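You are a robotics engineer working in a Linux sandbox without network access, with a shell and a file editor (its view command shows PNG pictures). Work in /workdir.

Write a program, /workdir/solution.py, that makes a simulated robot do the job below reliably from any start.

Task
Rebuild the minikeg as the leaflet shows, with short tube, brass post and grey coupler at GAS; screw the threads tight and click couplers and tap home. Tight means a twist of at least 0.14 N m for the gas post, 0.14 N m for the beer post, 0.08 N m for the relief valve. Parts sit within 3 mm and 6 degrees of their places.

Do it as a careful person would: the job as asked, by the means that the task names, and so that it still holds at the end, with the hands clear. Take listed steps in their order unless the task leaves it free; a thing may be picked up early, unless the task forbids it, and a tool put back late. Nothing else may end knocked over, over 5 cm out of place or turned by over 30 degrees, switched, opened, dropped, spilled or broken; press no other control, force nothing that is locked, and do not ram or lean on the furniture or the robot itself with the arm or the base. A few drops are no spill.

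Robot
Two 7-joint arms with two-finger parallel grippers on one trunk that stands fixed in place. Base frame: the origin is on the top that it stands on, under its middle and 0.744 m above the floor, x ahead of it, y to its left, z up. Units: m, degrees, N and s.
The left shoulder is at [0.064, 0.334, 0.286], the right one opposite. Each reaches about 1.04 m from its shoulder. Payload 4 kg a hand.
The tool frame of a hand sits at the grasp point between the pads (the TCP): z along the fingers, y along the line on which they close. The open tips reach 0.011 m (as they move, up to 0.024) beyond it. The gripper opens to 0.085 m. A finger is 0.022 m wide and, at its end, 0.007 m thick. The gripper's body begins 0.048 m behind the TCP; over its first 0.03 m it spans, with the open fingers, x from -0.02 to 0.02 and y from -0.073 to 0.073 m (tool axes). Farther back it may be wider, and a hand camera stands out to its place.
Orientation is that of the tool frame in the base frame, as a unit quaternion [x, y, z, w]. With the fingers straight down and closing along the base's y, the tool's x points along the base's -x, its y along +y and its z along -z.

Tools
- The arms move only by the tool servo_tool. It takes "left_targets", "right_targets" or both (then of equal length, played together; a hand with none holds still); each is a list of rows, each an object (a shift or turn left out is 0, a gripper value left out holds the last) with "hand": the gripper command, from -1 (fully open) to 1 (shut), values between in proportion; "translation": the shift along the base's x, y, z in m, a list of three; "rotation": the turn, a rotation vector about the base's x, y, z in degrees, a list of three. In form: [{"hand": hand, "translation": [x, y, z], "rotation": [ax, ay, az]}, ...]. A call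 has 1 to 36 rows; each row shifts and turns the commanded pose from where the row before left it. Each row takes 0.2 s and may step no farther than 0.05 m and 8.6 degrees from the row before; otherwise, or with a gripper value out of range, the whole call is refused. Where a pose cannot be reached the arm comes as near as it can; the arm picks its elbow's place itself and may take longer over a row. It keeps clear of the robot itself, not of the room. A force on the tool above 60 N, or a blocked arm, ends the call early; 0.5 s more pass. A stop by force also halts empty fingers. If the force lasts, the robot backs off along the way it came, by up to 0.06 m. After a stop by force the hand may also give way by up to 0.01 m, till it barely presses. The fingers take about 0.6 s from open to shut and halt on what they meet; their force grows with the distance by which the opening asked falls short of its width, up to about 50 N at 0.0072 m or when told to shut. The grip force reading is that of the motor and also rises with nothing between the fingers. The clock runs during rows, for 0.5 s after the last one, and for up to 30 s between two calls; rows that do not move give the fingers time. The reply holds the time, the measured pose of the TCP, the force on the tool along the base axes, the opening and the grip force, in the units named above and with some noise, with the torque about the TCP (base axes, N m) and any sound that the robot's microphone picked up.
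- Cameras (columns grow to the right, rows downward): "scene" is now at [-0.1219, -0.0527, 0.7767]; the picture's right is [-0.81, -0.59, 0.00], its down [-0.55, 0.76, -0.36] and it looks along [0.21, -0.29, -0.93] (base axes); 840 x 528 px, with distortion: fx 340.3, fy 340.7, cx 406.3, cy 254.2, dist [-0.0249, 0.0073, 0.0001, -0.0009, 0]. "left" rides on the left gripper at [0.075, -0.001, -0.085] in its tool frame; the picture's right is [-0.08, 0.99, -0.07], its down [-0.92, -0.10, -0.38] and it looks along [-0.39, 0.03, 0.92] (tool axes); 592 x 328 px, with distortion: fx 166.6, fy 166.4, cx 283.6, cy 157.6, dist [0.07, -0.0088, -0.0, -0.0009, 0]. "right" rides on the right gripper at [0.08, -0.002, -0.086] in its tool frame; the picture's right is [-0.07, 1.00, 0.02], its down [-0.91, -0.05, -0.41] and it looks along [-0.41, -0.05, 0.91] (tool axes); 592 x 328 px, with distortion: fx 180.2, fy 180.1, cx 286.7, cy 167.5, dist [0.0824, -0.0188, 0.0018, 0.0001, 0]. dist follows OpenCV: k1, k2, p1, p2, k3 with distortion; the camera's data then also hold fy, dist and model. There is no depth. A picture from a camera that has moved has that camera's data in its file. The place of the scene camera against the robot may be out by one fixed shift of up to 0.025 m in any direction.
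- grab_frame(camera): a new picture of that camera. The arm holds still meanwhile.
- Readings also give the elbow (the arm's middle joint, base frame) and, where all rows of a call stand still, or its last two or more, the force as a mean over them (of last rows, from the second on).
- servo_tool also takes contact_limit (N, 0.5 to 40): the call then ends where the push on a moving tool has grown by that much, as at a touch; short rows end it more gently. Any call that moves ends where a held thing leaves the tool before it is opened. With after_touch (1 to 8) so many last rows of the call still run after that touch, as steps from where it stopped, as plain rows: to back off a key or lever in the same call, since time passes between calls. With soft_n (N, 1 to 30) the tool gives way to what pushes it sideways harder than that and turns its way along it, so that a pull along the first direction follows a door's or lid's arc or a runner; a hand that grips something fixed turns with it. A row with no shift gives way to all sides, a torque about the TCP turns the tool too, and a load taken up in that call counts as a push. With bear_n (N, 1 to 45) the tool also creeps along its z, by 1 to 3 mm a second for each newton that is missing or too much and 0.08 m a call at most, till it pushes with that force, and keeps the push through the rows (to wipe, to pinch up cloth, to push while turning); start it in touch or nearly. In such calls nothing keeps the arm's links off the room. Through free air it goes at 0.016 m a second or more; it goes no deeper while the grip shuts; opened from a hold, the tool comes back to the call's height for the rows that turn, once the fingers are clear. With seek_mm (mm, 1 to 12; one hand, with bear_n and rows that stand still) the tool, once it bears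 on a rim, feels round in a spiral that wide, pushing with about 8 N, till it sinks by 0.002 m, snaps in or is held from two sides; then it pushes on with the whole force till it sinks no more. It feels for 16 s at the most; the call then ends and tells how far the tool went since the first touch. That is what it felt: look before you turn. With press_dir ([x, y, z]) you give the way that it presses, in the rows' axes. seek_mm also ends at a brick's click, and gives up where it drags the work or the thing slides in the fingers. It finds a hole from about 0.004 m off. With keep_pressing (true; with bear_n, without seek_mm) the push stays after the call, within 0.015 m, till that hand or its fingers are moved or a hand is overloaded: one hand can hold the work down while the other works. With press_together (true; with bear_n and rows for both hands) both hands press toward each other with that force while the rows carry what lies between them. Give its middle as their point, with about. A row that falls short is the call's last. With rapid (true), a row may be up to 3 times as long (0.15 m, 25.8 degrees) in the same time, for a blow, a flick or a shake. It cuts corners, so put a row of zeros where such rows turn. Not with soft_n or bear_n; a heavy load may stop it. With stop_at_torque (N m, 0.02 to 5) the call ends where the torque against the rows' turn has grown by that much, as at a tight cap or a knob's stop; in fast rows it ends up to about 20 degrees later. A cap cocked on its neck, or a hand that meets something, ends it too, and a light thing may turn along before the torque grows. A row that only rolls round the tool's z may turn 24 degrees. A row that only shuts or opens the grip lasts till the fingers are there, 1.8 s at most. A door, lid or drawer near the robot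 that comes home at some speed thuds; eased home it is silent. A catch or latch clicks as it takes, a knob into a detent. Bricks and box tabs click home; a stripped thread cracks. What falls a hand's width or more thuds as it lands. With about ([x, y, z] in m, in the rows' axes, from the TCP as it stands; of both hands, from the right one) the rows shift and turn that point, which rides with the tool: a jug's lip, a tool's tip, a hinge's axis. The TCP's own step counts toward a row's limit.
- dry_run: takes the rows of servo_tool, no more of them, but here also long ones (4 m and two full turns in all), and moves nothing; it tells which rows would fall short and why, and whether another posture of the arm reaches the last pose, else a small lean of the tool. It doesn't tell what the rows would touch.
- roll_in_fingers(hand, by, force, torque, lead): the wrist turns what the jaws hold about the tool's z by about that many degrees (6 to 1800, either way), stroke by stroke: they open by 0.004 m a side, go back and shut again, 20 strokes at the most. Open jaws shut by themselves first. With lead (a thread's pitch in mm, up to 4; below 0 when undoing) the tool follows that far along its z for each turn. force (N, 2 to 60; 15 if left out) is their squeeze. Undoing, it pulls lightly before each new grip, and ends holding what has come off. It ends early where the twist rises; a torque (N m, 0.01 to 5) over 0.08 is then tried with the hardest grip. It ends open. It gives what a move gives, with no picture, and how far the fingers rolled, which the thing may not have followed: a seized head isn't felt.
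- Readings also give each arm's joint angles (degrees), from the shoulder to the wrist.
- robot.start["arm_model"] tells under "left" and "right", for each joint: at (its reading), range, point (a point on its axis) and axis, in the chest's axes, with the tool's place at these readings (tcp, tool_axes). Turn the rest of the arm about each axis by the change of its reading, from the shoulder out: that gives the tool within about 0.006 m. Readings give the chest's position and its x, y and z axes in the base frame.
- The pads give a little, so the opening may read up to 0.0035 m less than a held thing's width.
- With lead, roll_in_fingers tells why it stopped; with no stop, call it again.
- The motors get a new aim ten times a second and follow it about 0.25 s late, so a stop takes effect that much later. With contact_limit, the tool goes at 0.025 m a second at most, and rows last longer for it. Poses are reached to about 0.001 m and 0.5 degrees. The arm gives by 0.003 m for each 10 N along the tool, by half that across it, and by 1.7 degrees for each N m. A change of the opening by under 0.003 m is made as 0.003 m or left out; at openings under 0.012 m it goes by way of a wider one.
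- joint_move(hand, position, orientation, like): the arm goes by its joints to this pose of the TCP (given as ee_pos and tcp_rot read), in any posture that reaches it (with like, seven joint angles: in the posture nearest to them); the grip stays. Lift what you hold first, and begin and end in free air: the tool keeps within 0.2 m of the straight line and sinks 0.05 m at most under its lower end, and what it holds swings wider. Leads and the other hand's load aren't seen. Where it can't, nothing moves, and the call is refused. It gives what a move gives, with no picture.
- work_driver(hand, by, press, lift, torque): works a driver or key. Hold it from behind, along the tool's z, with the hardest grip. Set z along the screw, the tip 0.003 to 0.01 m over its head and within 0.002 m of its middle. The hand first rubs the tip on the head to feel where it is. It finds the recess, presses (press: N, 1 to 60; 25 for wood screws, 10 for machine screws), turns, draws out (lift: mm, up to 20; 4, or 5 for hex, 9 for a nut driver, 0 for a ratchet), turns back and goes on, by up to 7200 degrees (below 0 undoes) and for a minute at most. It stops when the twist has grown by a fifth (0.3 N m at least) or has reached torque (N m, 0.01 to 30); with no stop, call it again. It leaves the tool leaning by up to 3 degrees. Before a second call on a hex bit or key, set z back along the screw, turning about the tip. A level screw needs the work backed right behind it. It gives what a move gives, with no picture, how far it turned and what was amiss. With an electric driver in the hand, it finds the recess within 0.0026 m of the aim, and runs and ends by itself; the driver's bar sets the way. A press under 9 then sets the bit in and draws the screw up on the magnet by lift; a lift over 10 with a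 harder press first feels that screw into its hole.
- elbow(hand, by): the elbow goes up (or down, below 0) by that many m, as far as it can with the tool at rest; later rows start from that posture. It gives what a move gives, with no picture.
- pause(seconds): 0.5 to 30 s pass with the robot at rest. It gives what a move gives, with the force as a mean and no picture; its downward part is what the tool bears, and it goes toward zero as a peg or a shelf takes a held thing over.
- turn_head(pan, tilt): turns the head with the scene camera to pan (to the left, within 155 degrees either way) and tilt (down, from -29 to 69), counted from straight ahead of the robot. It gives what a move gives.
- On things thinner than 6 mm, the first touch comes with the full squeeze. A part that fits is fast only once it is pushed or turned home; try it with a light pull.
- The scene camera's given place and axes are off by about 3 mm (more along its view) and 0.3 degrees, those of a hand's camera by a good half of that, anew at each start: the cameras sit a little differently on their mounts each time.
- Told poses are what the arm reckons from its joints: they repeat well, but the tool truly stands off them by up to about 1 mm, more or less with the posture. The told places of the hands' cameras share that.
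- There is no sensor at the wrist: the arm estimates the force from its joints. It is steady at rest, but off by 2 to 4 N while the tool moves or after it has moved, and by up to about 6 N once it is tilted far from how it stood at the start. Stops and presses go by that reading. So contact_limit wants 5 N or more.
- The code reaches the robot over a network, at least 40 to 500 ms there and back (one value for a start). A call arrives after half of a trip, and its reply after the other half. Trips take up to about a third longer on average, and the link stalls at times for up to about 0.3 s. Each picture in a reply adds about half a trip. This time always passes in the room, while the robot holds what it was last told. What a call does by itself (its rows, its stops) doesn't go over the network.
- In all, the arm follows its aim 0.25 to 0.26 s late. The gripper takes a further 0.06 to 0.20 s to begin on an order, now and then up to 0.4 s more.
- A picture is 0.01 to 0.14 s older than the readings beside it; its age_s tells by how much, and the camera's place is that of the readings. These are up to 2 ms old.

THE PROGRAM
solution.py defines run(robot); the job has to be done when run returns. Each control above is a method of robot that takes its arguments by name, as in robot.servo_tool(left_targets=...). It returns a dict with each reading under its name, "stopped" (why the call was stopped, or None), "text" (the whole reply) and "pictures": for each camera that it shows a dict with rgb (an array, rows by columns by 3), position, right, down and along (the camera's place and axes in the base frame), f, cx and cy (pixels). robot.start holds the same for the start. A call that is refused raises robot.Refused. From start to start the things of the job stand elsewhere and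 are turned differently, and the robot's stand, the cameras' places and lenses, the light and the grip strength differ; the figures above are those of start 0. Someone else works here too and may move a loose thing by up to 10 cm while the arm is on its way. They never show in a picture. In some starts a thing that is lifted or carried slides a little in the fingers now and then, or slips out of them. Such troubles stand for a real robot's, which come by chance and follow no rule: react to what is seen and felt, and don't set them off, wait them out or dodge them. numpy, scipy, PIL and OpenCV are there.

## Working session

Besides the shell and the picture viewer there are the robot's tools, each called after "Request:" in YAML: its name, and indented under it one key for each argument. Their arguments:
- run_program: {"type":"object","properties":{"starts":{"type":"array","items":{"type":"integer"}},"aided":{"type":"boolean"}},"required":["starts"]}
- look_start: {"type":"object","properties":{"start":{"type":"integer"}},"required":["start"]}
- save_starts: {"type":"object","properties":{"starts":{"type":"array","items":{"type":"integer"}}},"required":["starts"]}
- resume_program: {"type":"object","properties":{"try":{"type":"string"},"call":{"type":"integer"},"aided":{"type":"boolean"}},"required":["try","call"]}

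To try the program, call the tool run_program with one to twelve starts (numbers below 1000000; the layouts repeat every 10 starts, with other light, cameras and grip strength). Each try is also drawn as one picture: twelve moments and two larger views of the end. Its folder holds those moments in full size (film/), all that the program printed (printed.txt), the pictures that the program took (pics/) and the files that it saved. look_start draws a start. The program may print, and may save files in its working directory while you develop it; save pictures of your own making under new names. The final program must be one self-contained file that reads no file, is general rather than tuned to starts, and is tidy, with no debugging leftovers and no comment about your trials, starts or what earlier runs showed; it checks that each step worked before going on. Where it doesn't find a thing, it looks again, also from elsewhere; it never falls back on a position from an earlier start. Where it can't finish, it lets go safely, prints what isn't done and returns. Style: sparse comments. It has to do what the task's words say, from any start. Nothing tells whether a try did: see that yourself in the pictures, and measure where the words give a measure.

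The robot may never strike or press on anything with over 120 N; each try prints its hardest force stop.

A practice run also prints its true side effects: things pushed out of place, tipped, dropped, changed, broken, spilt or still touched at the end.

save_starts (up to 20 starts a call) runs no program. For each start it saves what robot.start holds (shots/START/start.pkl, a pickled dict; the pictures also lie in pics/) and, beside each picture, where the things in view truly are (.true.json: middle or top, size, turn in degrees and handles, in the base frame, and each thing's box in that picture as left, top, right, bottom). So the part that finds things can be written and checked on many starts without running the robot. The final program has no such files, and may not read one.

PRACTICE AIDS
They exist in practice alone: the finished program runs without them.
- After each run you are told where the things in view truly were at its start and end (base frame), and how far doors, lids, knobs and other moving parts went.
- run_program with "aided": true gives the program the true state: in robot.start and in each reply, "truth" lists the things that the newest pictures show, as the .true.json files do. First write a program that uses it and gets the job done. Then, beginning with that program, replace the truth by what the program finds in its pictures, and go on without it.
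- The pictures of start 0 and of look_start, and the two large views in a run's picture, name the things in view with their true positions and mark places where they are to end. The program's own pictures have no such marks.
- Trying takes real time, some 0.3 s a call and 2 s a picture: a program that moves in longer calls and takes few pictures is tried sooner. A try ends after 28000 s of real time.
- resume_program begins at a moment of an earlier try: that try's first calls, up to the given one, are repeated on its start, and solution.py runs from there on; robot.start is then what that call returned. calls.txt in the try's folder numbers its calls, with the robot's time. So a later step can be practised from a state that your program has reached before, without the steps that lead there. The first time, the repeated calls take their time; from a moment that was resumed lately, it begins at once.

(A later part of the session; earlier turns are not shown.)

Request:
run_program:
  starts: [146,156,153,145]
  aided: true

```text
start 146: the program ran to its end; ended at 1888 s after 787 calls; force stops 0; side effects: none; picture: runs/060_start146/film.png
truly, at the start (base frame, m): party minikeg middle [0.236, -0.266, 0.073], turned 98.0 degrees; short dip tube middle [0.326, -0.634, 0.017], turned 37.0 degrees; poppet middle [0.448, -0.34, 0.016], turned -17.0 degrees; long dip tube middle [0.171, -0.073, 0.063], turned 169.0 degrees; poppet middle [0.207, -0.022, 0.049], turned -140.0 degrees; gas post middle [0.329, -0.144, 0.008], turned -35.0 degrees; gas coupler middle [0.337, -0.425, 0.008], turned 16.0 degrees; beer post middle [0.418, 0.005, 0.008], turned -36.0 degrees; beer coupler middle [0.368, -0.556, 0.011], turned 72.0 degrees;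 relief valve middle [0.365, -0.502, 0.005], turned -27.0 degrees; keg tap middle [0.259, 0.017, 0.057], turned 55.0 degrees; low oak block middle [0.254, -0.574, 0.005], turned 87.0 degrees; high oak block middle [0.207, -0.022, 0.015], turned 55.0 degrees
truly, at the end (base frame, m): party minikeg middle [0.237, -0.266, 0.073], turned 95.0 degrees; poppet middle [0.233, -0.209, 0.165], turned -8.0 degrees; poppet middle [0.243, -0.324, 0.165], turned 94.0 degrees; gas post middle [0.242, -0.323, 0.163], turned 170.0 degrees; gas coupler middle [0.233, -0.324, 0.19], turned 95.0 degrees; beer post middle [0.232, -0.208, 0.163], turned 36.0 degrees; beer coupler middle [0.232, -0.208, 0.19], turned -64.0 degrees; relief valve middle [0.269, -0.263, 0.155], turned -56.0 degrees; keg tap middle [0.252, -0.206, 0.232], turned 95.0 degrees; low oak block middle [0.254, -0.574, 0.005], turned 87.0 degrees; leaflet middle [-0.052, -0.628, 0.128], turned 90.0 degrees
END t=1888 calls 755 pics 121 cpu 174 rss 507

start 156: the program ran to its end; ended at 1505 s after 747 calls; force stops 0; side effects: none; picture: runs/060_start156/film.png
truly, at the start (base frame, m): party minikeg middle [0.236, -0.266, 0.073], turned 98.0 degrees; short dip tube middle [0.326, -0.634, 0.017], turned 37.0 degrees; poppet middle [0.448, -0.34, 0.016], turned -17.0 degrees; long dip tube middle [0.171, -0.073, 0.063], turned 169.0 degrees; poppet middle [0.207, -0.022, 0.049], turned -140.0 degrees; gas post middle [0.329, -0.144, 0.008], turned -35.0 degrees; gas coupler middle [0.337, -0.425, 0.008], turned 16.0 degrees; beer post middle [0.418, 0.005, 0.008], turned -36.0 degrees; beer coupler middle [0.368, -0.556, 0.011], turned 72.0 degrees; relief valve middle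 [0.364, -0.503, 0.005], turned -27.0 degrees; keg tap middle [0.259, 0.017, 0.057], turned 55.0 degrees; low oak block middle [0.254, -0.574, 0.005], turned 87.0 degrees; high oak block middle [0.207, -0.022, 0.015], turned 55.0 degrees
truly, at the end (base frame, m): party minikeg middle [0.237, -0.266, 0.073], turned 93.0 degrees; poppet middle [0.234, -0.209, 0.165], turned 5.0 degrees; poppet middle [0.24, -0.324, 0.165], turned 47.0 degrees; gas post middle [0.24, -0.324, 0.163], turned 154.0 degrees; gas coupler middle [0.23, -0.325, 0.19], turned 94.0 degrees; beer post middle [0.235, -0.208, 0.163], turned 3.0 degrees; beer coupler middle [0.235, -0.208, 0.19], turned 114.0 degrees; relief valve middle [0.269, -0.265, 0.155], turned 75.0 degrees; keg tap middle [0.255, -0.207, 0.232], turned 93.0 degrees; low oak block middle [0.254, -0.574, 0.005], turned 87.0 degrees; leaflet middle [-0.052, -0.628, 0.128], turned 90.0 degrees
END t=1505 calls 715 pics 110 cpu 135 rss 475

start 153: the program ran to its end; ended at 2336 s after 1142 calls; force stops 0; side effects: none; picture: runs/060_start153/film.png
truly, at the start (base frame, m): party minikeg middle [0.22, -0.076, 0.077], turned -103.0 degrees; short dip tube middle [0.138, 0.267, 0.021], turned -143.0 degrees; poppet middle [0.162, 0.225, 0.005], turned 93.0 degrees; long dip tube middle [0.221, -0.327, 0.067], turned -170.0 degrees; poppet middle [0.251, -0.381, 0.053], turned 23.0 degrees; gas post middle [0.034, 0.098, 0.012], turned -1.0 degrees; gas coupler middle [0.012, 0.212, 0.012], turned -31.0 degrees; beer post middle [0.007, -0.158, 0.012], turned -6.0 degrees; beer coupler middle [0.133, -0.262, 0.015], turned -6.0 degrees; relief valve middle [0.189, 0.086, 0.009], turned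 -126.0 degrees; keg tap middle [0.263, -0.445, 0.061], turned -61.0 degrees; leaflet middle [0.487, 0.192, 0.132], turned -90.0 degrees; high oak block middle [0.251, -0.381, 0.019], turned -61.0 degrees
truly, at the end (base frame, m): party minikeg middle [0.219, -0.076, 0.077], turned -103.0 degrees; gas post middle [0.232, -0.02, 0.166], turned 167.0 degrees; gas coupler middle [0.242, -0.022, 0.194], turned -103.0 degrees; beer post middle [0.206, -0.133, 0.166], turned -72.0 degrees; beer coupler middle [0.206, -0.133, 0.194], turned -175.0 degrees; relief valve middle [0.188, -0.069, 0.159], turned -127.0 degrees; keg tap middle [0.187, -0.128, 0.236], turned -103.0 degrees; high oak block middle [0.251, -0.381, 0.019], turned -61.0 degrees
The ghost is set
Trouble with the relief valve: no way to pick it up
Trouble with the relief valve: no way to pick it up
Trouble with the relief valve: no way to pick it up
Trouble with the beer coupler: the fingers did not close on it
END t=2336 calls 1110 pics 187 cpu 204 rss 500

start 145: the program ran to its end; ended at 2087 s after 969 calls; force stops 0; side effects: none; picture: runs/060_start145/film.png
truly, at the start (base frame, m): party minikeg middle [0.219, -0.206, 0.076], turned 87.0 degrees; short dip tube middle [0.299, -0.376, 0.02], turned 5.0 degrees; poppet middle [0.181, -0.62, 0.018], turned -155.0 degrees; long dip tube middle [0.171, 0.007, 0.065], turned 41.0 degrees; poppet middle [0.198, 0.063, 0.051], turned 38.0 degrees; gas post middle [0.364, 0.074, 0.011], turned 61.0 degrees; gas coupler middle [0.364, -0.454, 0.011], turned -118.0 degrees; beer post middle [0.385, -0.076, 0.011], turned 95.0 degrees; beer coupler middle [0.397, -0.319, 0.014], turned -111.0 degrees; relief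 valve middle [0.243, -0.364, 0.008], turned 58.0 degrees; keg tap middle [0.242, 0.111, 0.059], turned 65.0 degrees; low oak block middle [0.096, -0.485, 0.008], turned 41.0 degrees
truly, at the end (base frame, m): party minikeg middle [0.22, -0.206, 0.076], turned 86.0 degrees; poppet middle [0.224, -0.148, 0.167], turned -94.0 degrees; poppet middle [0.217, -0.264, 0.167], turned -51.0 degrees; gas post middle [0.216, -0.264, 0.165], turned -33.0 degrees; gas coupler middle [0.207, -0.264, 0.192], turned 87.0 degrees; beer post middle [0.224, -0.149, 0.165], turned 56.0 degrees; beer coupler middle [0.224, -0.149, 0.192], turned -117.0 degrees; relief valve middle [0.252, -0.208, 0.158], turned -22.0 degrees; keg tap middle [0.243, -0.15, 0.235], turned 86.0 degrees; low oak block middle [0.096, -0.485, 0.008], turned 41.0 degrees
The ghost is set
Trouble with the relief valve: no way to pick it up
Trouble with the relief valve: no way to pick it up
Trouble with the relief valve: no way to pick it up
END t=2087 calls 937 pics 161 cpu 219 rss 476
```

```bash
cd /workdir && cat mk.sh && ./mk.sh && wc -l solution.py && cp -r src src_061 && cp solution.py final_061.py && python -c "import ast;ast.parse(open('solution.py').read())" && grep -n "phantom\|open(\|pickle\|np.save\|imwrite" solution.py; ls
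```

```text
#!/bin/bash
cd /workdir; cat src/[1-9][0-9]_*.py "$@" > solution.py; python3 -m py_compile solution.py && wc -l solution.py
2461 solution.py
2461 solution.py
__pycache__
calls.py
camfix.pkl
crop.py
data
dev.py
e.py
ed.py
exp_pinch.py
exp_stop.py
exp_w.py
final_040.py
final_053.py
final_057.py
final_061.py
fits.pkl
fits0.pkl
fits1.pkl
headfix.pkl
lying.pkl
lying_sets.pkl
mk.sh
o0.txt
o1.txt
o2.txt
p1.py
pics
runs
shots
slides.py
slips.py
solution.py
src
src_019
src_024
src_025
src_026
src_027
src_028
src_029
src_031
src_038
src_040
src_045
src_053
src_057
src_061
start0
sunk.pkl
t1.py
t10.py
t11.py
t12.py
t13.py
t14.py
t15.py
t16.py
t17.py
t18.py
t19.py
t2.py
t20.py
t21.py
t22.py
t23.py
t24.py
t25.py
t26.py
t27.py
t28.py
t29.py
t3.py
t30.py
t31.py
t32.py
t33.py
t34.py
t35.py
t36.py
t37.py
t38.py
t39.py
t4.py
t40.py
t41.py
t42.pkl
t42.py
t43.py
t44.py
t45.py
t46.py
t47.py
t48.py
t49.py
t5.py
t50.py
t51.py
t52.py
t53.py
t54.py
t55.py
t56.py
t57.py
t58.py
t59.py
t6.py
t60.py
t61.py
t62.py
t63.py
t63a.py
t63b.py
t63c.py
t63d.py
t64.py
t65.py
t66.py
t67.py
t68.py
t7.py
t70.py
t8.py
t80.py
t81.py
t82.py
t83.py
t85.py
t86.py
t87.py
t88.py
t9.py
track.py
tubes.pkl
v
```

```bash
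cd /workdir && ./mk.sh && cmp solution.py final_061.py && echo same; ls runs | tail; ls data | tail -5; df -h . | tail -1
```

```text
2461 solution.py
same
057_start152
057_start153
057_start154
057_start155
057_start156
059_start156
060_start145
060_start146
060_start153
060_start156
057_start152
057_start153
057_start154
057_start155
057_start156
/dev/vda        252G   19G   64G  23% /
```

Request:
run_program:
  starts: [157,158,159,160,161,162]

```text
start 157: the program ran to its end; ended at 1502 s after 714 calls; force stops 0; side effects: none; picture: runs/061_start157/film.png
truly, at the start (base frame, m): party minikeg middle [0.265, -0.3, 0.074], turned -143.0 degrees; short dip tube middle [0.264, -0.664, 0.019], turned 165.0 degrees; poppet middle [0.385, -0.557, 0.017], turned -100.0 degrees; long dip tube middle [0.194, -0.083, 0.064], turned 100.0 degrees; poppet middle [0.181, -0.023, 0.05], turned 79.0 degrees; gas post middle [0.353, 0.056, 0.01], turned -160.0 degrees; gas coupler middle [0.361, -0.617, 0.009], turned -18.0 degrees; beer post middle [0.317, -0.069, 0.01], turned 177.0 degrees; beer coupler middle [0.427, -0.536, 0.012], turned 69.0 degrees; relief valve middle [0.111, -0.475, 0.007], turned 23.0 degrees; keg tap middle [0.187, 0.042, 0.058], turned 102.0 degrees; low oak block middle [0.198, -0.56, 0.007], turned 61.0 degrees
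truly, at the end (base frame, m): party minikeg middle [0.264, -0.299, 0.074], turned -144.0 degrees; poppet middle [0.218, -0.333, 0.166], turned -60.0 degrees; poppet middle [0.312, -0.265, 0.166], turned 74.0 degrees; gas post middle [0.311, -0.265, 0.164], turned 67.0 degrees; gas coupler middle [0.317, -0.273, 0.191], turned -144.0 degrees; beer post middle [0.217, -0.333, 0.164], turned 171.0 degrees; beer coupler middle [0.217, -0.333, 0.191], turned -78.0 degrees; relief valve middle [0.245, -0.273, 0.156], turned -8.0 degrees; keg tap middle [0.206, -0.317, 0.233], turned -145.0 degrees; low oak block middle [0.198, -0.56, 0.007], turned 61.0 degrees; leaflet middle [-0.079, -0.623, 0.129], turned 85.0 degrees

start 158: the program ran to its end; ended at 1586 s after 739 calls; force stops 0; side effects: none; picture: runs/061_start158/film.png
truly, at the start (base frame, m): party minikeg middle [0.29, -0.29, 0.075], turned -22.0 degrees; short dip tube middle [0.194, -0.517, 0.019], turned 28.0 degrees; poppet middle [0.336, -0.583, 0.018], turned 178.0 degrees; long dip tube middle [0.226, -0.065, 0.065], turned -52.0 degrees; poppet middle [0.223, -0.003, 0.051], turned 152.0 degrees; gas post middle [0.465, -0.489, 0.01], turned -64.0 degrees; gas coupler middle [0.392, -0.602, 0.01], turned 79.0 degrees; beer post middle [0.373, -0.003, 0.01], turned -40.0 degrees; beer coupler middle [0.354, 0.113, 0.013], turned -35.0 degrees; relief valve middle [0.465, -0.605, 0.007], turned -47.0 degrees; keg tap middle [0.239, 0.06, 0.059], turned 94.0 degrees; low oak block middle [0.26, -0.588, 0.007], turned 85.0 degrees; leaflet middle [0.05, -0.617, 0.13], turned 94.0 degrees; high oak block middle [0.223, -0.003, 0.017], turned 94.0 degrees
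truly, at the end (base frame, m): party minikeg middle [0.289, -0.291, 0.075], turned -25.0 degrees; gas post middle [0.237, -0.266, 0.165], turned 82.0 degrees; gas coupler middle [0.24, -0.257, 0.192], turned -21.0 degrees; beer post middle [0.342, -0.315, 0.165], turned 21.0 degrees; beer coupler middle [0.342, -0.315, 0.192], turned -8.0 degrees; relief valve middle [0.276, -0.32, 0.157], turned -45.0 degrees; keg tap middle [0.334, -0.333, 0.234], turned -25.0 degrees; leaflet middle [0.05, -0.617, 0.13], turned 94.0 degrees; low oak block middle [0.26, -0.588, 0.007], turned 85.0 degrees

start 159: the program ran to its end; ended at 1715 s after 722 calls; force stops 0; side effects: none; picture: runs/061_start159/film.png
truly, at the start (base frame, m): party minikeg middle [0.299, -0.28, 0.073], turned 57.0 degrees; poppet middle [0.268, -0.66, 0.016], turned -53.0 degrees; long dip tube middle [0.223, -0.04, 0.063], turned 2.0 degrees; poppet middle [0.199, 0.016, 0.049], turned 169.0 degrees; gas post middle [0.38, 0.026, 0.008], turned 52.0 degrees; gas coupler middle [0.463, -0.592, 0.008], turned -171.0 degrees; beer post middle [0.422, -0.066, 0.008], turned -23.0 degrees; beer coupler middle [0.407, -0.475, 0.011], turned -131.0 degrees; relief valve middle [0.481, -0.478, 0.005], turned -171.0 degrees; keg tap middle [0.192, 0.081, 0.057], turned 113.0 degrees; low oak block middle [0.307, -0.525, 0.025], turned 79.0 degrees; high oak block middle [0.199, 0.016, 0.015], turned 113.0 degrees
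truly, at the end (base frame, m): party minikeg middle [0.301, -0.28, 0.073], turned 54.0 degrees; poppet middle [0.335, -0.233, 0.165], turned -24.0 degrees; poppet middle [0.267, -0.326, 0.165], turned 151.0 degrees; gas post middle [0.267, -0.327, 0.163], turned -155.0 degrees; gas coupler middle [0.259, -0.321, 0.19], turned 54.0 degrees; beer post middle [0.335, -0.233, 0.163], turned 175.0 degrees; beer coupler middle [0.335, -0.233, 0.19], turned 25.0 degrees; relief valve middle [0.327, -0.299, 0.155], turned -74.0 degrees; keg tap middle [0.351, -0.244, 0.232], turned 55.0 degrees; leaflet middle [0.053, -0.655, 0.128], turned 94.0 degrees; low oak block middle [0.307, -0.525, 0.025], turned 79.0 degrees

start 160: the program ran to its end; ended at 1815 s after 777 calls; force stops 0; side effects: none; picture: runs/061_start160/film.png
truly, at the start (base frame, m): party minikeg middle [0.229, -0.302, 0.074], turned 93.0 degrees; short dip tube middle [0.399, -0.039, 0.018], turned 142.0 degrees; poppet middle [0.22, -0.729, 0.017], turned -68.0 degrees; long dip tube middle [0.104, -0.127, 0.064], turned 119.0 degrees; poppet middle [0.143, -0.079, 0.05], turned -162.0 degrees; gas post middle [0.285, -0.021, 0.009], turned 136.0 degrees; gas coupler middle [0.333, -0.595, 0.009], turned -132.0 degrees; beer post middle [0.362, -0.512, 0.009], turned 157.0 degrees; beer coupler middle [0.286, -0.472, 0.012], turned 132.0 degrees; relief valve middle [0.359, -0.386, 0.006], turned -67.0 degrees; keg tap middle [0.198, -0.043, 0.058], turned 51.0 degrees; low oak block middle [0.177, -0.631, 0.006], turned 54.0 degrees
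truly, at the end (base frame, m): party minikeg middle [0.232, -0.3, 0.074], turned 88.0 degrees; gas post middle [0.23, -0.358, 0.163], turned -1.0 degrees; gas coupler middle [0.22, -0.358, 0.19], turned 88.0 degrees; beer post middle [0.235, -0.242, 0.163], turned 178.0 degrees; beer coupler middle [0.235, -0.242, 0.19], turned 134.0 degrees; relief valve middle [0.264, -0.302, 0.156], turned -26.0 degrees; keg tap middle [0.255, -0.244, 0.233], turned 86.0 degrees; low oak block middle [0.177, -0.631, 0.006], turned 54.0 degrees; leaflet middle [-0.113, -0.64, 0.129], turned 85.0 degrees

start 161: the program ran to its end; ended at 1603 s after 786 calls; force stops 0; side effects: none; picture: runs/061_start161/film.png
truly, at the start (base frame, m): party minikeg middle [0.305, -0.256, 0.07], turned -64.0 degrees; short dip tube middle [0.271, -0.548, 0.014], turned 42.0 degrees; poppet middle [0.346, -0.613, 0.013], turned -1.0 degrees; long dip tube middle [0.187, 0.004, 0.06], turned 29.0 degrees; poppet middle [0.224, 0.054, 0.046], turned -93.0 degrees; gas post middle [0.317, -0.086, 0.005], turned -164.0 degrees; gas coupler middle [0.229, -0.516, 0.005], turned -96.0 degrees; beer post middle [0.333, -0.511, 0.005], turned 151.0 degrees; beer coupler middle [0.409, -0.007, 0.008], turned -40.0 degrees; relief valve middle [0.111, -0.401, 0.002], turned 177.0 degrees; keg tap middle [0.277, 0.092, 0.054], turned 54.0 degrees; high oak block middle [0.224, 0.054, 0.012], turned 54.0 degrees; low oak block middle [0.123, -0.575, 0.002], turned 122.0 degrees
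truly, at the end (base frame, m): party minikeg middle [0.305, -0.256, 0.07], turned -65.0 degrees; gas post middle [0.28, -0.203, 0.159], turned 11.0 degrees; gas coupler middle [0.289, -0.199, 0.186], turned -65.0 degrees; beer post middle [0.329, -0.308, 0.159], turned 175.0 degrees; beer coupler middle [0.329, -0.308, 0.186], turned 30.0 degrees; relief valve middle [0.276, -0.269, 0.152], turned 44.0 degrees; keg tap middle [0.311, -0.317, 0.229], turned -65.0 degrees; low oak block middle [0.123, -0.575, 0.002], turned 122.0 degrees

start 162: the program ran to its end; ended at 1746 s after 744 calls; force stops 0; side effects: none; picture: runs/061_start162/film.png
truly, at the start (base frame, m): party minikeg middle [0.292, -0.299, 0.073], turned 107.0 degrees; short dip tube middle [0.278, -0.547, 0.018], turned -153.0 degrees; poppet middle [0.222, -0.738, 0.016], turned -128.0 degrees; long dip tube middle [0.192, -0.117, 0.063], turned 99.0 degrees; poppet middle [0.162, -0.062, 0.049], turned -154.0 degrees; gas post middle [0.308, -0.474, 0.009], turned 142.0 degrees; gas coupler middle [0.354, -0.558, 0.008], turned -134.0 degrees; beer post middle [0.311, -0.028, 0.009], turned -65.0 degrees; beer coupler middle [0.303, 0.054, 0.011], turned 33.0 degrees; keg tap middle [0.15, 0.002, 0.057], turned 119.0 degrees; low oak block middle [0.148, -0.623, 0.026], turned 59.0 degrees
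truly, at the end (base frame, m): party minikeg middle [0.294, -0.298, 0.073], turned 104.0 degrees; poppet middle [0.28, -0.242, 0.165], turned -125.0 degrees; poppet middle [0.307, -0.353, 0.165], turned -180.0 degrees; gas post middle [0.308, -0.354, 0.163], turned 120.0 degrees; gas coupler middle [0.298, -0.356, 0.19], turned 105.0 degrees; beer post middle [0.28, -0.241, 0.163], turned 16.0 degrees; beer coupler middle [0.28, -0.241, 0.19], turned -87.0 degrees; relief valve middle [0.325, -0.29, 0.155], turned 137.0 degrees; keg tap middle [0.299, -0.236, 0.232], turned 104.0 degrees; low oak block middle [0.148, -0.623, 0.026], turned 59.0 degrees; leaflet middle [-0.075, -0.602, 0.128], turned 94.0 degrees
```

```bash
cd /workdir; for s in 157 158 159 160 161 162; do echo "== $s"; cat runs/061_start$s/printed.txt | head -40; done; ls runs/061_start157
```

```text
== 157
== 158
== 159
== 160
== 161
== 162
calls.txt
film
film.png
pics
printed.txt
solution.py
```

View /workdir/runs/061_start158/film.png

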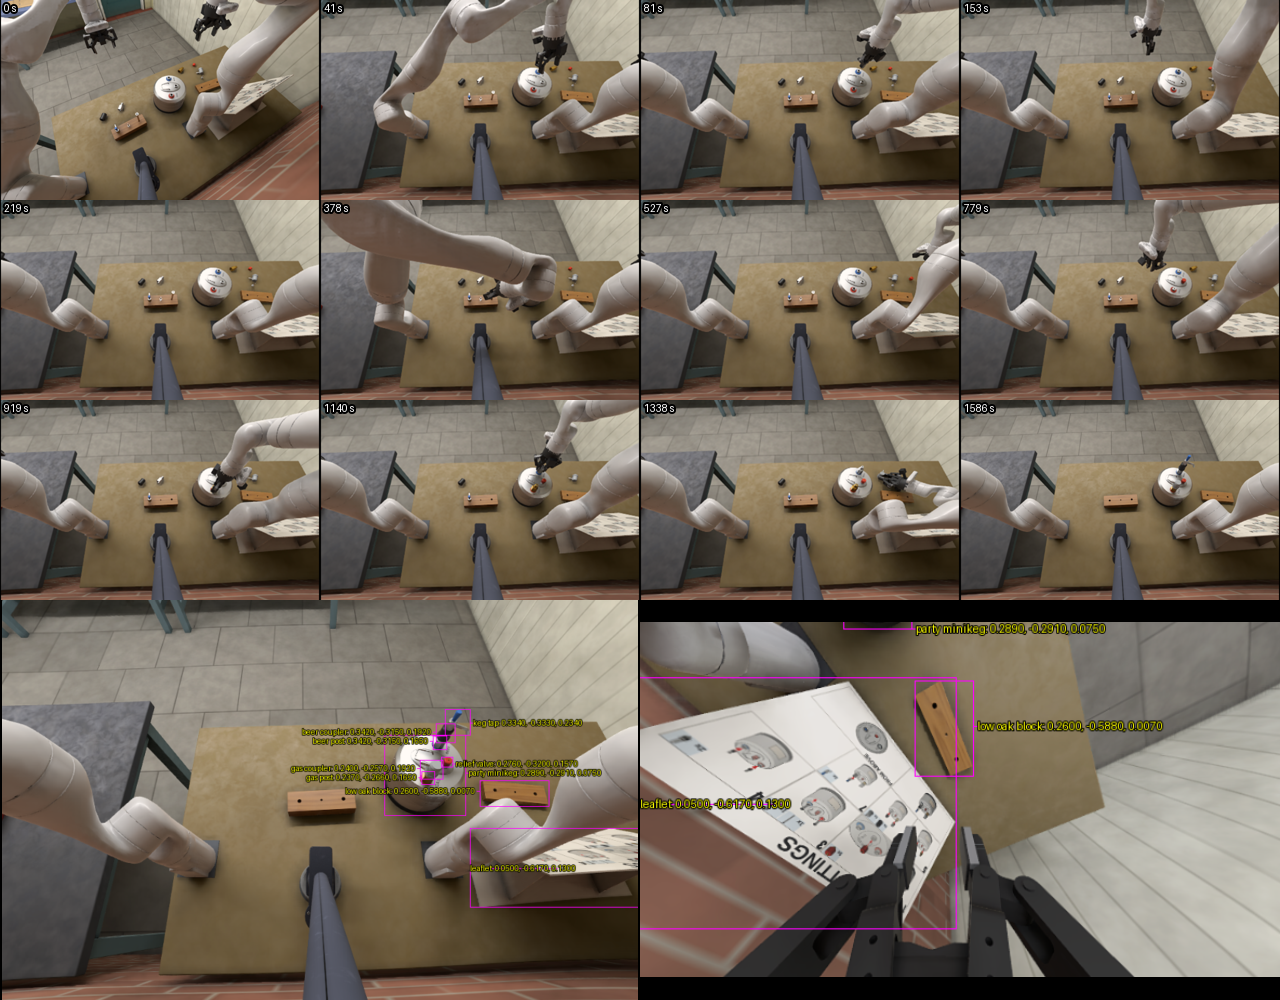

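```bash
cd /workdir && cat slips.py | head -40; for s in 157 158 159 160 161 162; do mkdir -p data/061_start$s; cp runs/061_start$s/calls.txt runs/061_start$s/printed.txt runs/061_start$s/film.png data/061_start$s/ 2>/dev/null; done; head -c 1500 runs/061_start158/calls.txt; echo; tail -n 130 runs/061_start158/calls.txt | cut -c1-200
```

```text
from dev import *
for tag in sys.argv[1:]:
  for run in sets(tag):
    if not os.path.exists(run+'/rec.pkl'): continue
    rec=pickle.load(open(run+'/rec.pkl','rb')); calls=rec.get('calls',[]); pics=rec['pics']; picks=0
    for i,(n,c,a,tg,r) in enumerate(calls):
        if c=='grab_frame' and tg.endswith('pick/confirm'): picks+=1
        if r.get('stopped') and 'left the tool' in r['stopped']:
            h=a.get('hand') or ('left' if 'left_targets' in a else 'right')
            j=[k for k in range(i) if calls[k][2].get(h+'_targets')==[{'hand':1.0}]][-1]; g=calls[j][4]
            p=[p for p in pics if p['n']<n][-1]; L=p['load'][h]
            print(run[-11:],'pick#',picks,L and L['kind'],'dt %.1f..%.1f'%(calls[i-1][4].get('clock',g['clock'])-g['clock'],r['clock']-g['clock']),'moved',(np.array(r[h+'_ee_pos'])-g[h+'_ee_pos'])*1000,'w',r[h+'_gripper_width'],r.get('heard'),c)
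1 2.4 s joint_move
2 4.7 s joint_move
3 7.0 s joint_move
4 9.3 s joint_move
5 10.6 s turn_head
6 10.7 s grab_frame
7 13.1 s turn_head
8 13.1 s grab_frame
9 14.9 s turn_head
10 15.0 s grab_frame
11 21.3 s joint_move
12 23.7 s joint_move
13 26.4 s joint_move
14 27.8 s joint_move
15 27.8 s grab_frame
16 32.8 s joint_move
17 36.6 s joint_move
18 36.7 s grab_frame
19 41.0 s joint_move
20 41.1 s grab_frame
21 45.8 s joint_move
22 45.8 s grab_frame
23 48.2 s joint_move
24 51.0 s joint_move
25 53.7 s joint_move
26 56.3 s joint_move
27 58.4 s joint_move
28 60.8 s joint_move
29 60.9 s grab_frame
30 65.7 s joint_move
31 69.5 s joint_move
32 69.5 s grab_frame
33 72.2 s joint_move
34 72.2 s grab_frame
35 75.8 s joint_move
36 75.8 s grab_frame
37 79.4 s joint_move
38 81.0 s servo_tool
39 82.6 s servo_tool
40 83.3 s servo_tool
41 84.1 s servo_tool
42 84.9 s servo_tool
43 85.6 s servo_tool
44 86.4 s servo_tool
45 87.4 s servo_tool
46 88.3 s servo_tool
47 89.7 s servo_tool
48 105.4 s joint_move
49 107.3 s joint_move
50 107.4 s grab_frame
51 110.1 s joint_move
52 112.7 s joint_move
53 112.8 s grab_frame
54 114.8 s joint_move
55 114.8 s grab_frame
56 117.6 s joint_move
57 120.1 s joint_move
58 123.2 s joint_move
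59 125.7 s joint_move
60 125.8 s grab_frame
61 127.9 s joint_move
62 129.8 s joint_move
63 132.9 s joint_move
64 132.9 s grab_frame
65 135.9 s joint_move
66 136.0 s grab_frame
67 137.7 s joint_move
68 140.3 s joint_move
69 142.9 s joint_move
70 142.9 s grab_frame
71 145.5 s joint_move
7
610 1406.1 s servo_tool
611 1406.9 s servo_tool
612 1409.1 s servo_tool
613 1410.0 s servo_tool
614 1410.8 s servo_tool
615 1412.3 s servo_tool
616 1412.4 s grab_frame
617 1414.9 s servo_tool
618 1417.7 s joint_move
619 1420.5 s joint_move
620 1425.0 s joint_move
621 1429.6 s joint_move
622 1429.6 s grab_frame
623 1430.6 s servo_tool
624 1433.9 s servo_tool
625 1435.5 s servo_tool
626 1436.9 s servo_tool
627 1441.5 s joint_move
628 1445.9 s joint_move
629 1449.0 s servo_tool
630 1449.8 s servo_tool
631 1450.5 s servo_tool
632 1451.3 s servo_tool
633 1452.1 s servo_tool
634 1452.8 s servo_tool
635 1453.8 s servo_tool
636 1454.8 s servo_tool
637 1456.1 s servo_tool
638 1458.3 s joint_move
639 1461.2 s joint_move
640 1461.3 s grab_frame
641 1465.2 s joint_move
642 1468.8 s joint_move
643 1468.9 s grab_frame
644 1471.6 s servo_tool
645 1474.0 s joint_move
646 1476.4 s joint_move
647 1478.7 s joint_move
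648 1481.3 s joint_move
649 1484.0 s joint_move
650 1486.5 s joint_move
651 1486.6 s grab_frame
652 1487.5 s servo_tool
653 1490.9 s servo_tool
654 1492.5 s servo_tool
655 1493.9 s servo_tool
656 1497.0 s joint_move
657 1499.5 s joint_move
658 1499.5 s grab_frame
659 1499.7 s grab_frame
660 1501.0 s servo_tool
661 1501.8 s servo_tool
662 1502.5 s servo_tool
663 1503.3 s servo_tool
664 1504.1 s servo_tool
665 1504.8 s servo_tool
666 1505.6 s servo_tool
667 1506.4 s servo_tool
668 1507.1 s servo_tool
669 1507.9 s servo_tool
670 1508.7 s servo_tool
671 1509.4 s servo_tool
672 1510.2 s servo_tool
673 1511.0 s servo_tool
674 1511.7 s servo_tool
675 1512.5 s servo_tool
676 1513.3 s servo_tool
677 1514.0 s servo_tool
678 1514.8 s servo_tool
679 1515.6 s servo_tool
680 1516.3 s servo_tool
681 1518.3 s servo_tool
682 1519.2 s servo_tool
683 1520.0 s servo_tool
684 1521.4 s servo_tool
685 1521.5 s grab_frame
686 1523.1 s servo_tool
687 1525.6 s joint_move
688 1527.5 s joint_move
689 1527.6 s grab_frame
690 1528.5 s servo_tool
691 1531.9 s servo_tool
692 1533.6 s servo_tool
693 1535.0 s servo_tool
694 1537.5 s joint_move
695 1540.0 s joint_move
696 1540.1 s grab_frame
697 1540.3 s grab_frame
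698 1541.6 s servo_tool
699 1542.4 s servo_tool
700 1543.1 s servo_tool
701 1543.9 s servo_tool
702 1544.7 s servo_tool
703 1545.4 s servo_tool
704 1546.2 s servo_tool
705 1547.0 s servo_tool
706 1547.7 s servo_tool
707 1548.5 s servo_tool
708 1549.2 s servo_tool
709 1550.0 s servo_tool
710 1550.8 s servo_tool
711 1551.9 s servo_tool
712 1553.3 s servo_tool
713 1554.7 s joint_move
714 1555.9 s joint_move
715 1556.9 s servo_tool
716 1557.6 s servo_tool
717 1560.2 s servo_tool
718 1561.3 s servo_tool
719 1562.5 s servo_tool
720 1563.9 s servo_tool
721 1565.0 s joint_move
722 1565.9 s servo_tool
723 1566.7 s servo_tool
724 1570.0 s servo_tool
725 1571.2 s servo_tool
726 1572.0 s servo_tool
727 1572.7 s servo_tool
728 1573.5 s servo_tool
729 1574.2 s servo_tool
730 1575.0 s servo_tool
731 1575.8 s servo_tool
732 1576.5 s servo_tool
733 1578.3 s servo_tool
734 1579.3 s servo_tool
735 1580.0 s servo_tool
736 1581.4 s servo_tool
737 1581.5 s grab_frame
738 1584.2 s joint_move
739 1586.3 s joint_move
```

```bash
cd /workdir && cat src/80_assembly.py src/90_run.py
```

```text
# ---------------------------------------------------------------- putting the keg together

PITCH, FIRM_PUSH = 1.5, 50
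SPOUT, SPOUT_WIDTH = np.array([31, 0, 30]) * MM, 7 * MM


class Assembly:
    """Takes the parts to their seats, in the leaflet's order, and makes them fast."""

    def __init__(self, survey, tactics):
        self.survey, self.tactics = survey, tactics
        self.eyes, self.arms, self.scene = survey.eyes, survey.arms, survey.scene
        self.origin = None

    def complete(self):
        rounds, troubles = Counter(), Counter()
        while self.scene.empty_seats():
            seat = self.scene.empty_seats()[0]
            rounds[seat] += 1
            if rounds[seat] > 14 or max(troubles.values(), default=0) > 6:
                raise Impasse(f'the {seat.kind} could not be fitted')
            try:
                self.advance(seat)
            except Trouble as trouble:
                print(f'Trouble with the {seat.kind}: {trouble}')
                troubles[seat, str(trouble)] += 1
                if isinstance(trouble, Miss) and troubles[seat, str(trouble)] == 3:
                    self.survey.distrust(seat.kind)
                self.recover()
                with suppress(Trouble):
                    self.survey.search()
                    self.survey.audit()

    def advance(self, seat):
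        """Fits a part, or moves it to where it can be gripped better."""
        self.survey.search()
        if seat in self.scene.fitted:
            return
        parts = [part for part in self.scene.loose if part.kind == seat.kind]
        if not parts:
            raise Impasse(f'the {seat.kind} is not in sight')
        for part in parts:
            if move := self.tactics.choose(part, seat):
                arm = self.pick(part, move)
                if self.scene.is_over(part, seat) and not arm.comes_free():
                    return self.fasten(arm, seat, arm.link.clicks - 1)
                arm.rise(HOVER)
                return self.set_down(arm, move.places) if move.places else self.fit(arm, seat)
        self.push_clear(parts[0])

    def push_clear(self, part):
        try:
            way, shift = self.tactics.shove(part)
            way.arm.set_opening(0)
            if self.eyes.go([way]).arm.feel(way.goal):
                way.arm.feel(pose(shift) @ way.goal)
            way.arm.rise(HOVER)
        finally:
            self.survey.doubt(part)
        self.survey.doubt(self.scene.pushed(part, shift))
        self.survey.look_at_keg(apply(self.scene.keg, KEG_TOP * UP), ())

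    def recover(self):
        """Leaves both hands empty and clear of things."""
        for arm in self.arms:
            with suppress(Trouble):
                foot = apply(arm.tool, arm.load.T[:3, 3] if arm.load else np.zeros(3))
                in_keg = arm.load and flat_distance(foot, self.scene.keg[:3, 3]) < KEG_RADIUS
                if in_keg and not arm.comes_free():
                    self.put_off(arm)
                elif foot[2] < 0.3:
                    arm.rise(max(0.05, 0.18 - foot[2] if in_keg else 0))
                if arm.load:
                    self.tactics.misses.append(self.origin @ inverse(arm.load.T))
                    self.set_down(arm, [self.origin])
            with suppress(Trouble):
                if arm.load:
                    self.check_grip(arm)
                    arm.feel(raised(arm.aim, self.scene.table_z - arm.aim[2, 3]))
                    self.put_off(arm)

    def pick(self, part, move):
        """Grips a part and gives the arm; the grip counts as missed until the fingers have closed on it."""
        arm, grip = move.way.arm, move.grip
        arm.set_opening(grip.opening)
        self.tactics.misses.append(move.way.goal)
        self.eyes.go([move.way])
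        self.survey.confirm(arm, part)
        self.grasp(arm, part, grip)
        self.tactics.misses.pop()
        arm.load, self.origin = grip, part.T
        return arm

    def grasp(self, arm, part, grip):
        """Brings the open hand straight down to a loose part and shuts it."""
        goal = part.T @ inverse(grip.T)
        arm.settle(raised(goal, arm.aim[2, 3] - goal[2, 3]))
        if arrived := arm.feel(goal) and arm.miss(goal) < 4 * MM:
            arm.set_opening(0)
        if not arrived or not -5 * MM < arm.opening - grip.width < 3 * MM:
            self.survey.doubt(part)
            arm.set_opening(grip.opening)
            raise Miss('the fingers did not close on it' if arrived else 'the hand did not get down to it')
        self.scene.loose.remove(part)

    def check_grip(self, arm):
        if arm.opening < 2 * MM:
            self.survey.lose(arm.tool[:3, 3])
            arm.load = None
            raise Trouble('it is no longer in the hand')

    def set_down(self, arm, places):
        self.check_grip(arm)
        way = self.eyes.go(self.tactics.setdowns(arm, arm.joints, arm.load, places))
        arm.feel(raised(way.goal, 6 * MM))
        self.put_off(arm)

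    def put_off(self, arm):
        """Lets go of the held part on what is just below it."""
        arm.lower(0.016)
        grip, arm.load = arm.load, None
        self.survey.doubt(Part(grip.kind, arm.tool @ grip.T))
        arm.set_opening(grip.opening)
        arm.rise(HOVER)

    def fit(self, arm, seat):
        clicks = arm.link.clicks
        if not any(self.insert(arm, seat, self.line_up(arm, seat)) for _ in range(2)):
            raise Trouble('it does not go in')
        self.fasten(arm, seat, clicks)

    def fasten(self, arm, seat, clicks):
        """Makes the part fast that the hand holds in its seat, lets go, and checks the keg."""
        scene, grip, arm.load = self.scene, arm.load, None
        if seat.kind in PUSH_FITS and grip.slant > 1:
            scene.loose.append(Part(seat.kind, self.homed(seat, arm.tool @ grip.T), SINKS[seat.kind]))
        else:
            if seat.kind in TWISTS:
                self.screw(arm, seat, grip)
            elif seat.kind in PUSH_FITS:
                if seat.kind in SPOUTED:
                    self.align(arm, seat, grip)
                self.press(arm, seat, grip, clicks)
            scene.fill(seat, self.homed(seat, arm.tool @ grip.T))
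        arm.set_opening(grip.opening)
        arm.rise(HOVER)
        view = self.eyes.from_hand(arm, scene.table_z + 0.151)
        self.survey.sight_keg(view)
        self.survey.audit([view])

    def homed(self, seat, T):
        """The pose of a part that is home in its seat, and turned as in T."""
        return pose(seat.at(self.scene, seat.home)[:3, 3]) @ spin('z', heading(T[:3, 0]))

    def line_up(self, arm, seat):
        """Brings the held part over its seat; gives the lowest pose to which the hand can take it."""
        scene = self.scene
        for found_afresh in (False, True):
            way = self.eyes.go(self.tactics.fittings(arm, arm.load, seat))
            self.check_grip(arm)
            target = inverse(scene.keg) @ way.goal @ arm.load.T
            slid = max(self.survey.sag(arm) - MM, 0)
            arm.load = replace(arm.load, T=arm.load.T @ pose(-slid * UP))
            if self.survey.sight_keg(self.eyes.from_hand(arm, scene.table_z + 0.151)) or found_afresh:
                return scene.keg @ target
            self.survey.follow_keg()

    def insert(self, arm, seat, target):
        """Lowers the held part into its seat, pecking round the deepest spot for the opening; tells whether it is in."""
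        lowest = (target[2, 3] - self.scene.table_z) / MM
        floor, over, give = max(seat.rests, lowest), seat.rim + 4.5, 3 * MM if seat.kind in PUSH_FITS else LIGHT_GIVE
        # A post that takes its thread in a firm grip can jolt a loose poppet out of the other port.
        let_go = seat.kind in POSTS and len(self.scene.unsecured()) > 1
        depth = np.clip(seat.rim - floor, 3.6, 9)
        entry, sunk = 0 if let_go else depth, seat.rim - depth / 2

        def at(height, offset=0):
            return pose(offset + (height - lowest) * MM * UP) @ target @ inverse(arm.load.T)

        def foot():
            return ((arm.tool @ arm.load.T)[2, 3] - self.scene.table_z) / MM
        height, untried, best, deepest = seat.clear + 10, list(disc(4 * MM, 1.1 * MM)), np.zeros(3), np.inf
        for _ in range(21):
            offset = untried.pop(flat_distance(untried, best).argmin())
            arm.settle(at(height, offset))
            unhindered = arm.feel(at(over, offset)) and not arm.lower((over - seat.rim + entry) * MM, give)
            if let_go and unhindered:
                arm.set_opening(arm.load.width + 4.5 * MM)
                return arm.slide(at(floor, offset))
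            if foot() < sunk:
                if foot() > floor + 8:
                    arm.feel(at(floor + 3, offset))
                arm.lower((foot() - lowest) * MM)
                return True
            if foot() < seat.rim + 8:
                sunk = max(sunk, foot() - (2.5 if depth < 4 else 4.2))
            if foot() < deepest - 0.3:
                best, deepest = offset, foot()
            elif deepest < sunk:
                untried, deepest = untried + [best], np.inf
            if not arm.comes_free():
                return True
            height = max(foot(), over)
            arm.slide(at(height, offset))
        arm.settle(at(seat.clear + 10))
        return False

    def screw(self, arm, seat, grip):
        start, travel = arm.aim, seat.rests - seat.home
        stroke = max(int(self.tactics.stroke(arm, arm.joints, grip.opening, seat)), 60)
        for rolled in range(stroke, 3600, stroke):
            if stopped := arm.roll(stroke, TWISTS[seat.kind], PITCH):
                break
            arm.slide(raised(start, -min(PITCH * rolled / 360, travel - 1) * MM))
        if 'nothing' in stopped:
            self.survey.lose(start[:3, 3])
            raise Trouble('it has fallen off its thread')
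        if 'twist' not in stopped or PITCH * rolled / 360 < travel - 3:
            raise Impasse(f'the {seat.kind} does not screw down tight')

    def press(self, arm, seat, grip, clicks):
        """Pushes a part till there is one more click than these: by the grip first, then with shut fingers on its top."""
        above = raised(arm.aim, LENGTH[seat.kind] - grip.free_length() + 0.01)
        for _ in range(3):
            bottom = arm.tool[2, 3] - 0.02
            while arm.link.clicks <= clicks and arm.force < FIRM_PUSH and arm.give < 0.04 and arm.tool[2, 3] > bottom:
                arm.slide(raised(arm.aim, -1.5 * MM))
            arm.ease_off()
            arm.set_opening(grip.opening)
            if arm.link.clicks > clicks:
                return
            arm.settle(above)
            arm.set_opening(0)
        raise Impasse(f'the {seat.kind} does not click home')

    def align(self, arm, seat, grip):
        """Lets go of a part in its seat, points its spout and grips it again. Once clicked, it would turn the post with it."""
        self.survey.feel_keg(arm, seat)
        part = Part(seat.kind, seat.at(self.scene, seat.rests), SINKS.get(seat.kind, 0))
        self.scene.loose.append(part)
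        arm.set_opening(grip.opening)
        arm.rise(HOVER)
        if not self.point_spout(part, seat):
            print(f'The {seat.kind} may not point the right way')
        ways = self.tactics.holds(arm, grip, [part.T], [part, *self.scene.below(seat)])
        self.eyes.go(ways or self.tactics.fittings(arm, grip, seat, part))
        arm.set_opening(grip.opening)
        self.grasp(arm, part, grip)

    def point_spout(self, part, seat):
        """Pinches a spout between the pads and turns it the way that the leaflet shows; tells whether that worked."""
        scene, error, opening = self.scene, 0, 0.04
        holds = [from_above(SPOUT, side) @ spin('y', lean) @ pose((5 * MM - tip_reach(SPOUT_WIDTH)) * UP)
                 for side in (0, 180) for lean in (0, 15, -15, 30, -30)]
        for _ in range(6):
            turns = np.linspace(0, error, 1 + int(abs(error) / 10))[::-1][:7]
            part.T = seat.at(scene, seat.rests, turns[0])
            if not (ways := self.eyes.handiest(part.T @ holds, opening, 0.06)):
                break
            way = self.eyes.go(ways)
            arm = way.arm
            arm.set_opening(opening)
            path = [seat.at(scene, seat.rests, turn) @ holds[way.index] for turn in turns]
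            arm.settle(raised(path[0], 0.05))
            if arm.feel(path[0]):
                arm.set_opening(0)
            pinched = abs(arm.opening - SPOUT_WIDTH) < 4 * MM
            turned = pinched and all(arm.slide(T, stop_at_torque=0.5) and arm.miss(T) < 5 * MM for T in path[1:])
            arm.set_opening(opening)
            arm.rise(0.06)
            if turned and turns[-1] == 0:
                part.T = seat.at(scene, seat.rests)
                return True
            error = self.survey.spout_error(seat)
        return False


def run(robot):
    link = Link(robot)
    arms, scene = [Arm(link, 'left'), Arm(link, 'right')], Scene()
    planner = Planner(arms, scene)
    survey = Survey(Eyes(link, arms, planner))
    assembly = Assembly(survey, Tactics(planner))
    try:
        survey.room()
        assembly.complete()
    except (Trouble, Impasse) as trouble:
        print(f'Stopped: {trouble}. Not fitted:', ', '.join(f'{seat.kind} ({seat.port})' for seat in scene.empty_seats()))
        with suppress(Impasse):
            assembly.recover()
    for arm in arms:
        with suppress(Trouble, Impasse):
            survey.eyes.park(arm)
```

```bash
cd /workdir && cmp solution.py final_061.py
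```

```text
(no output)
```

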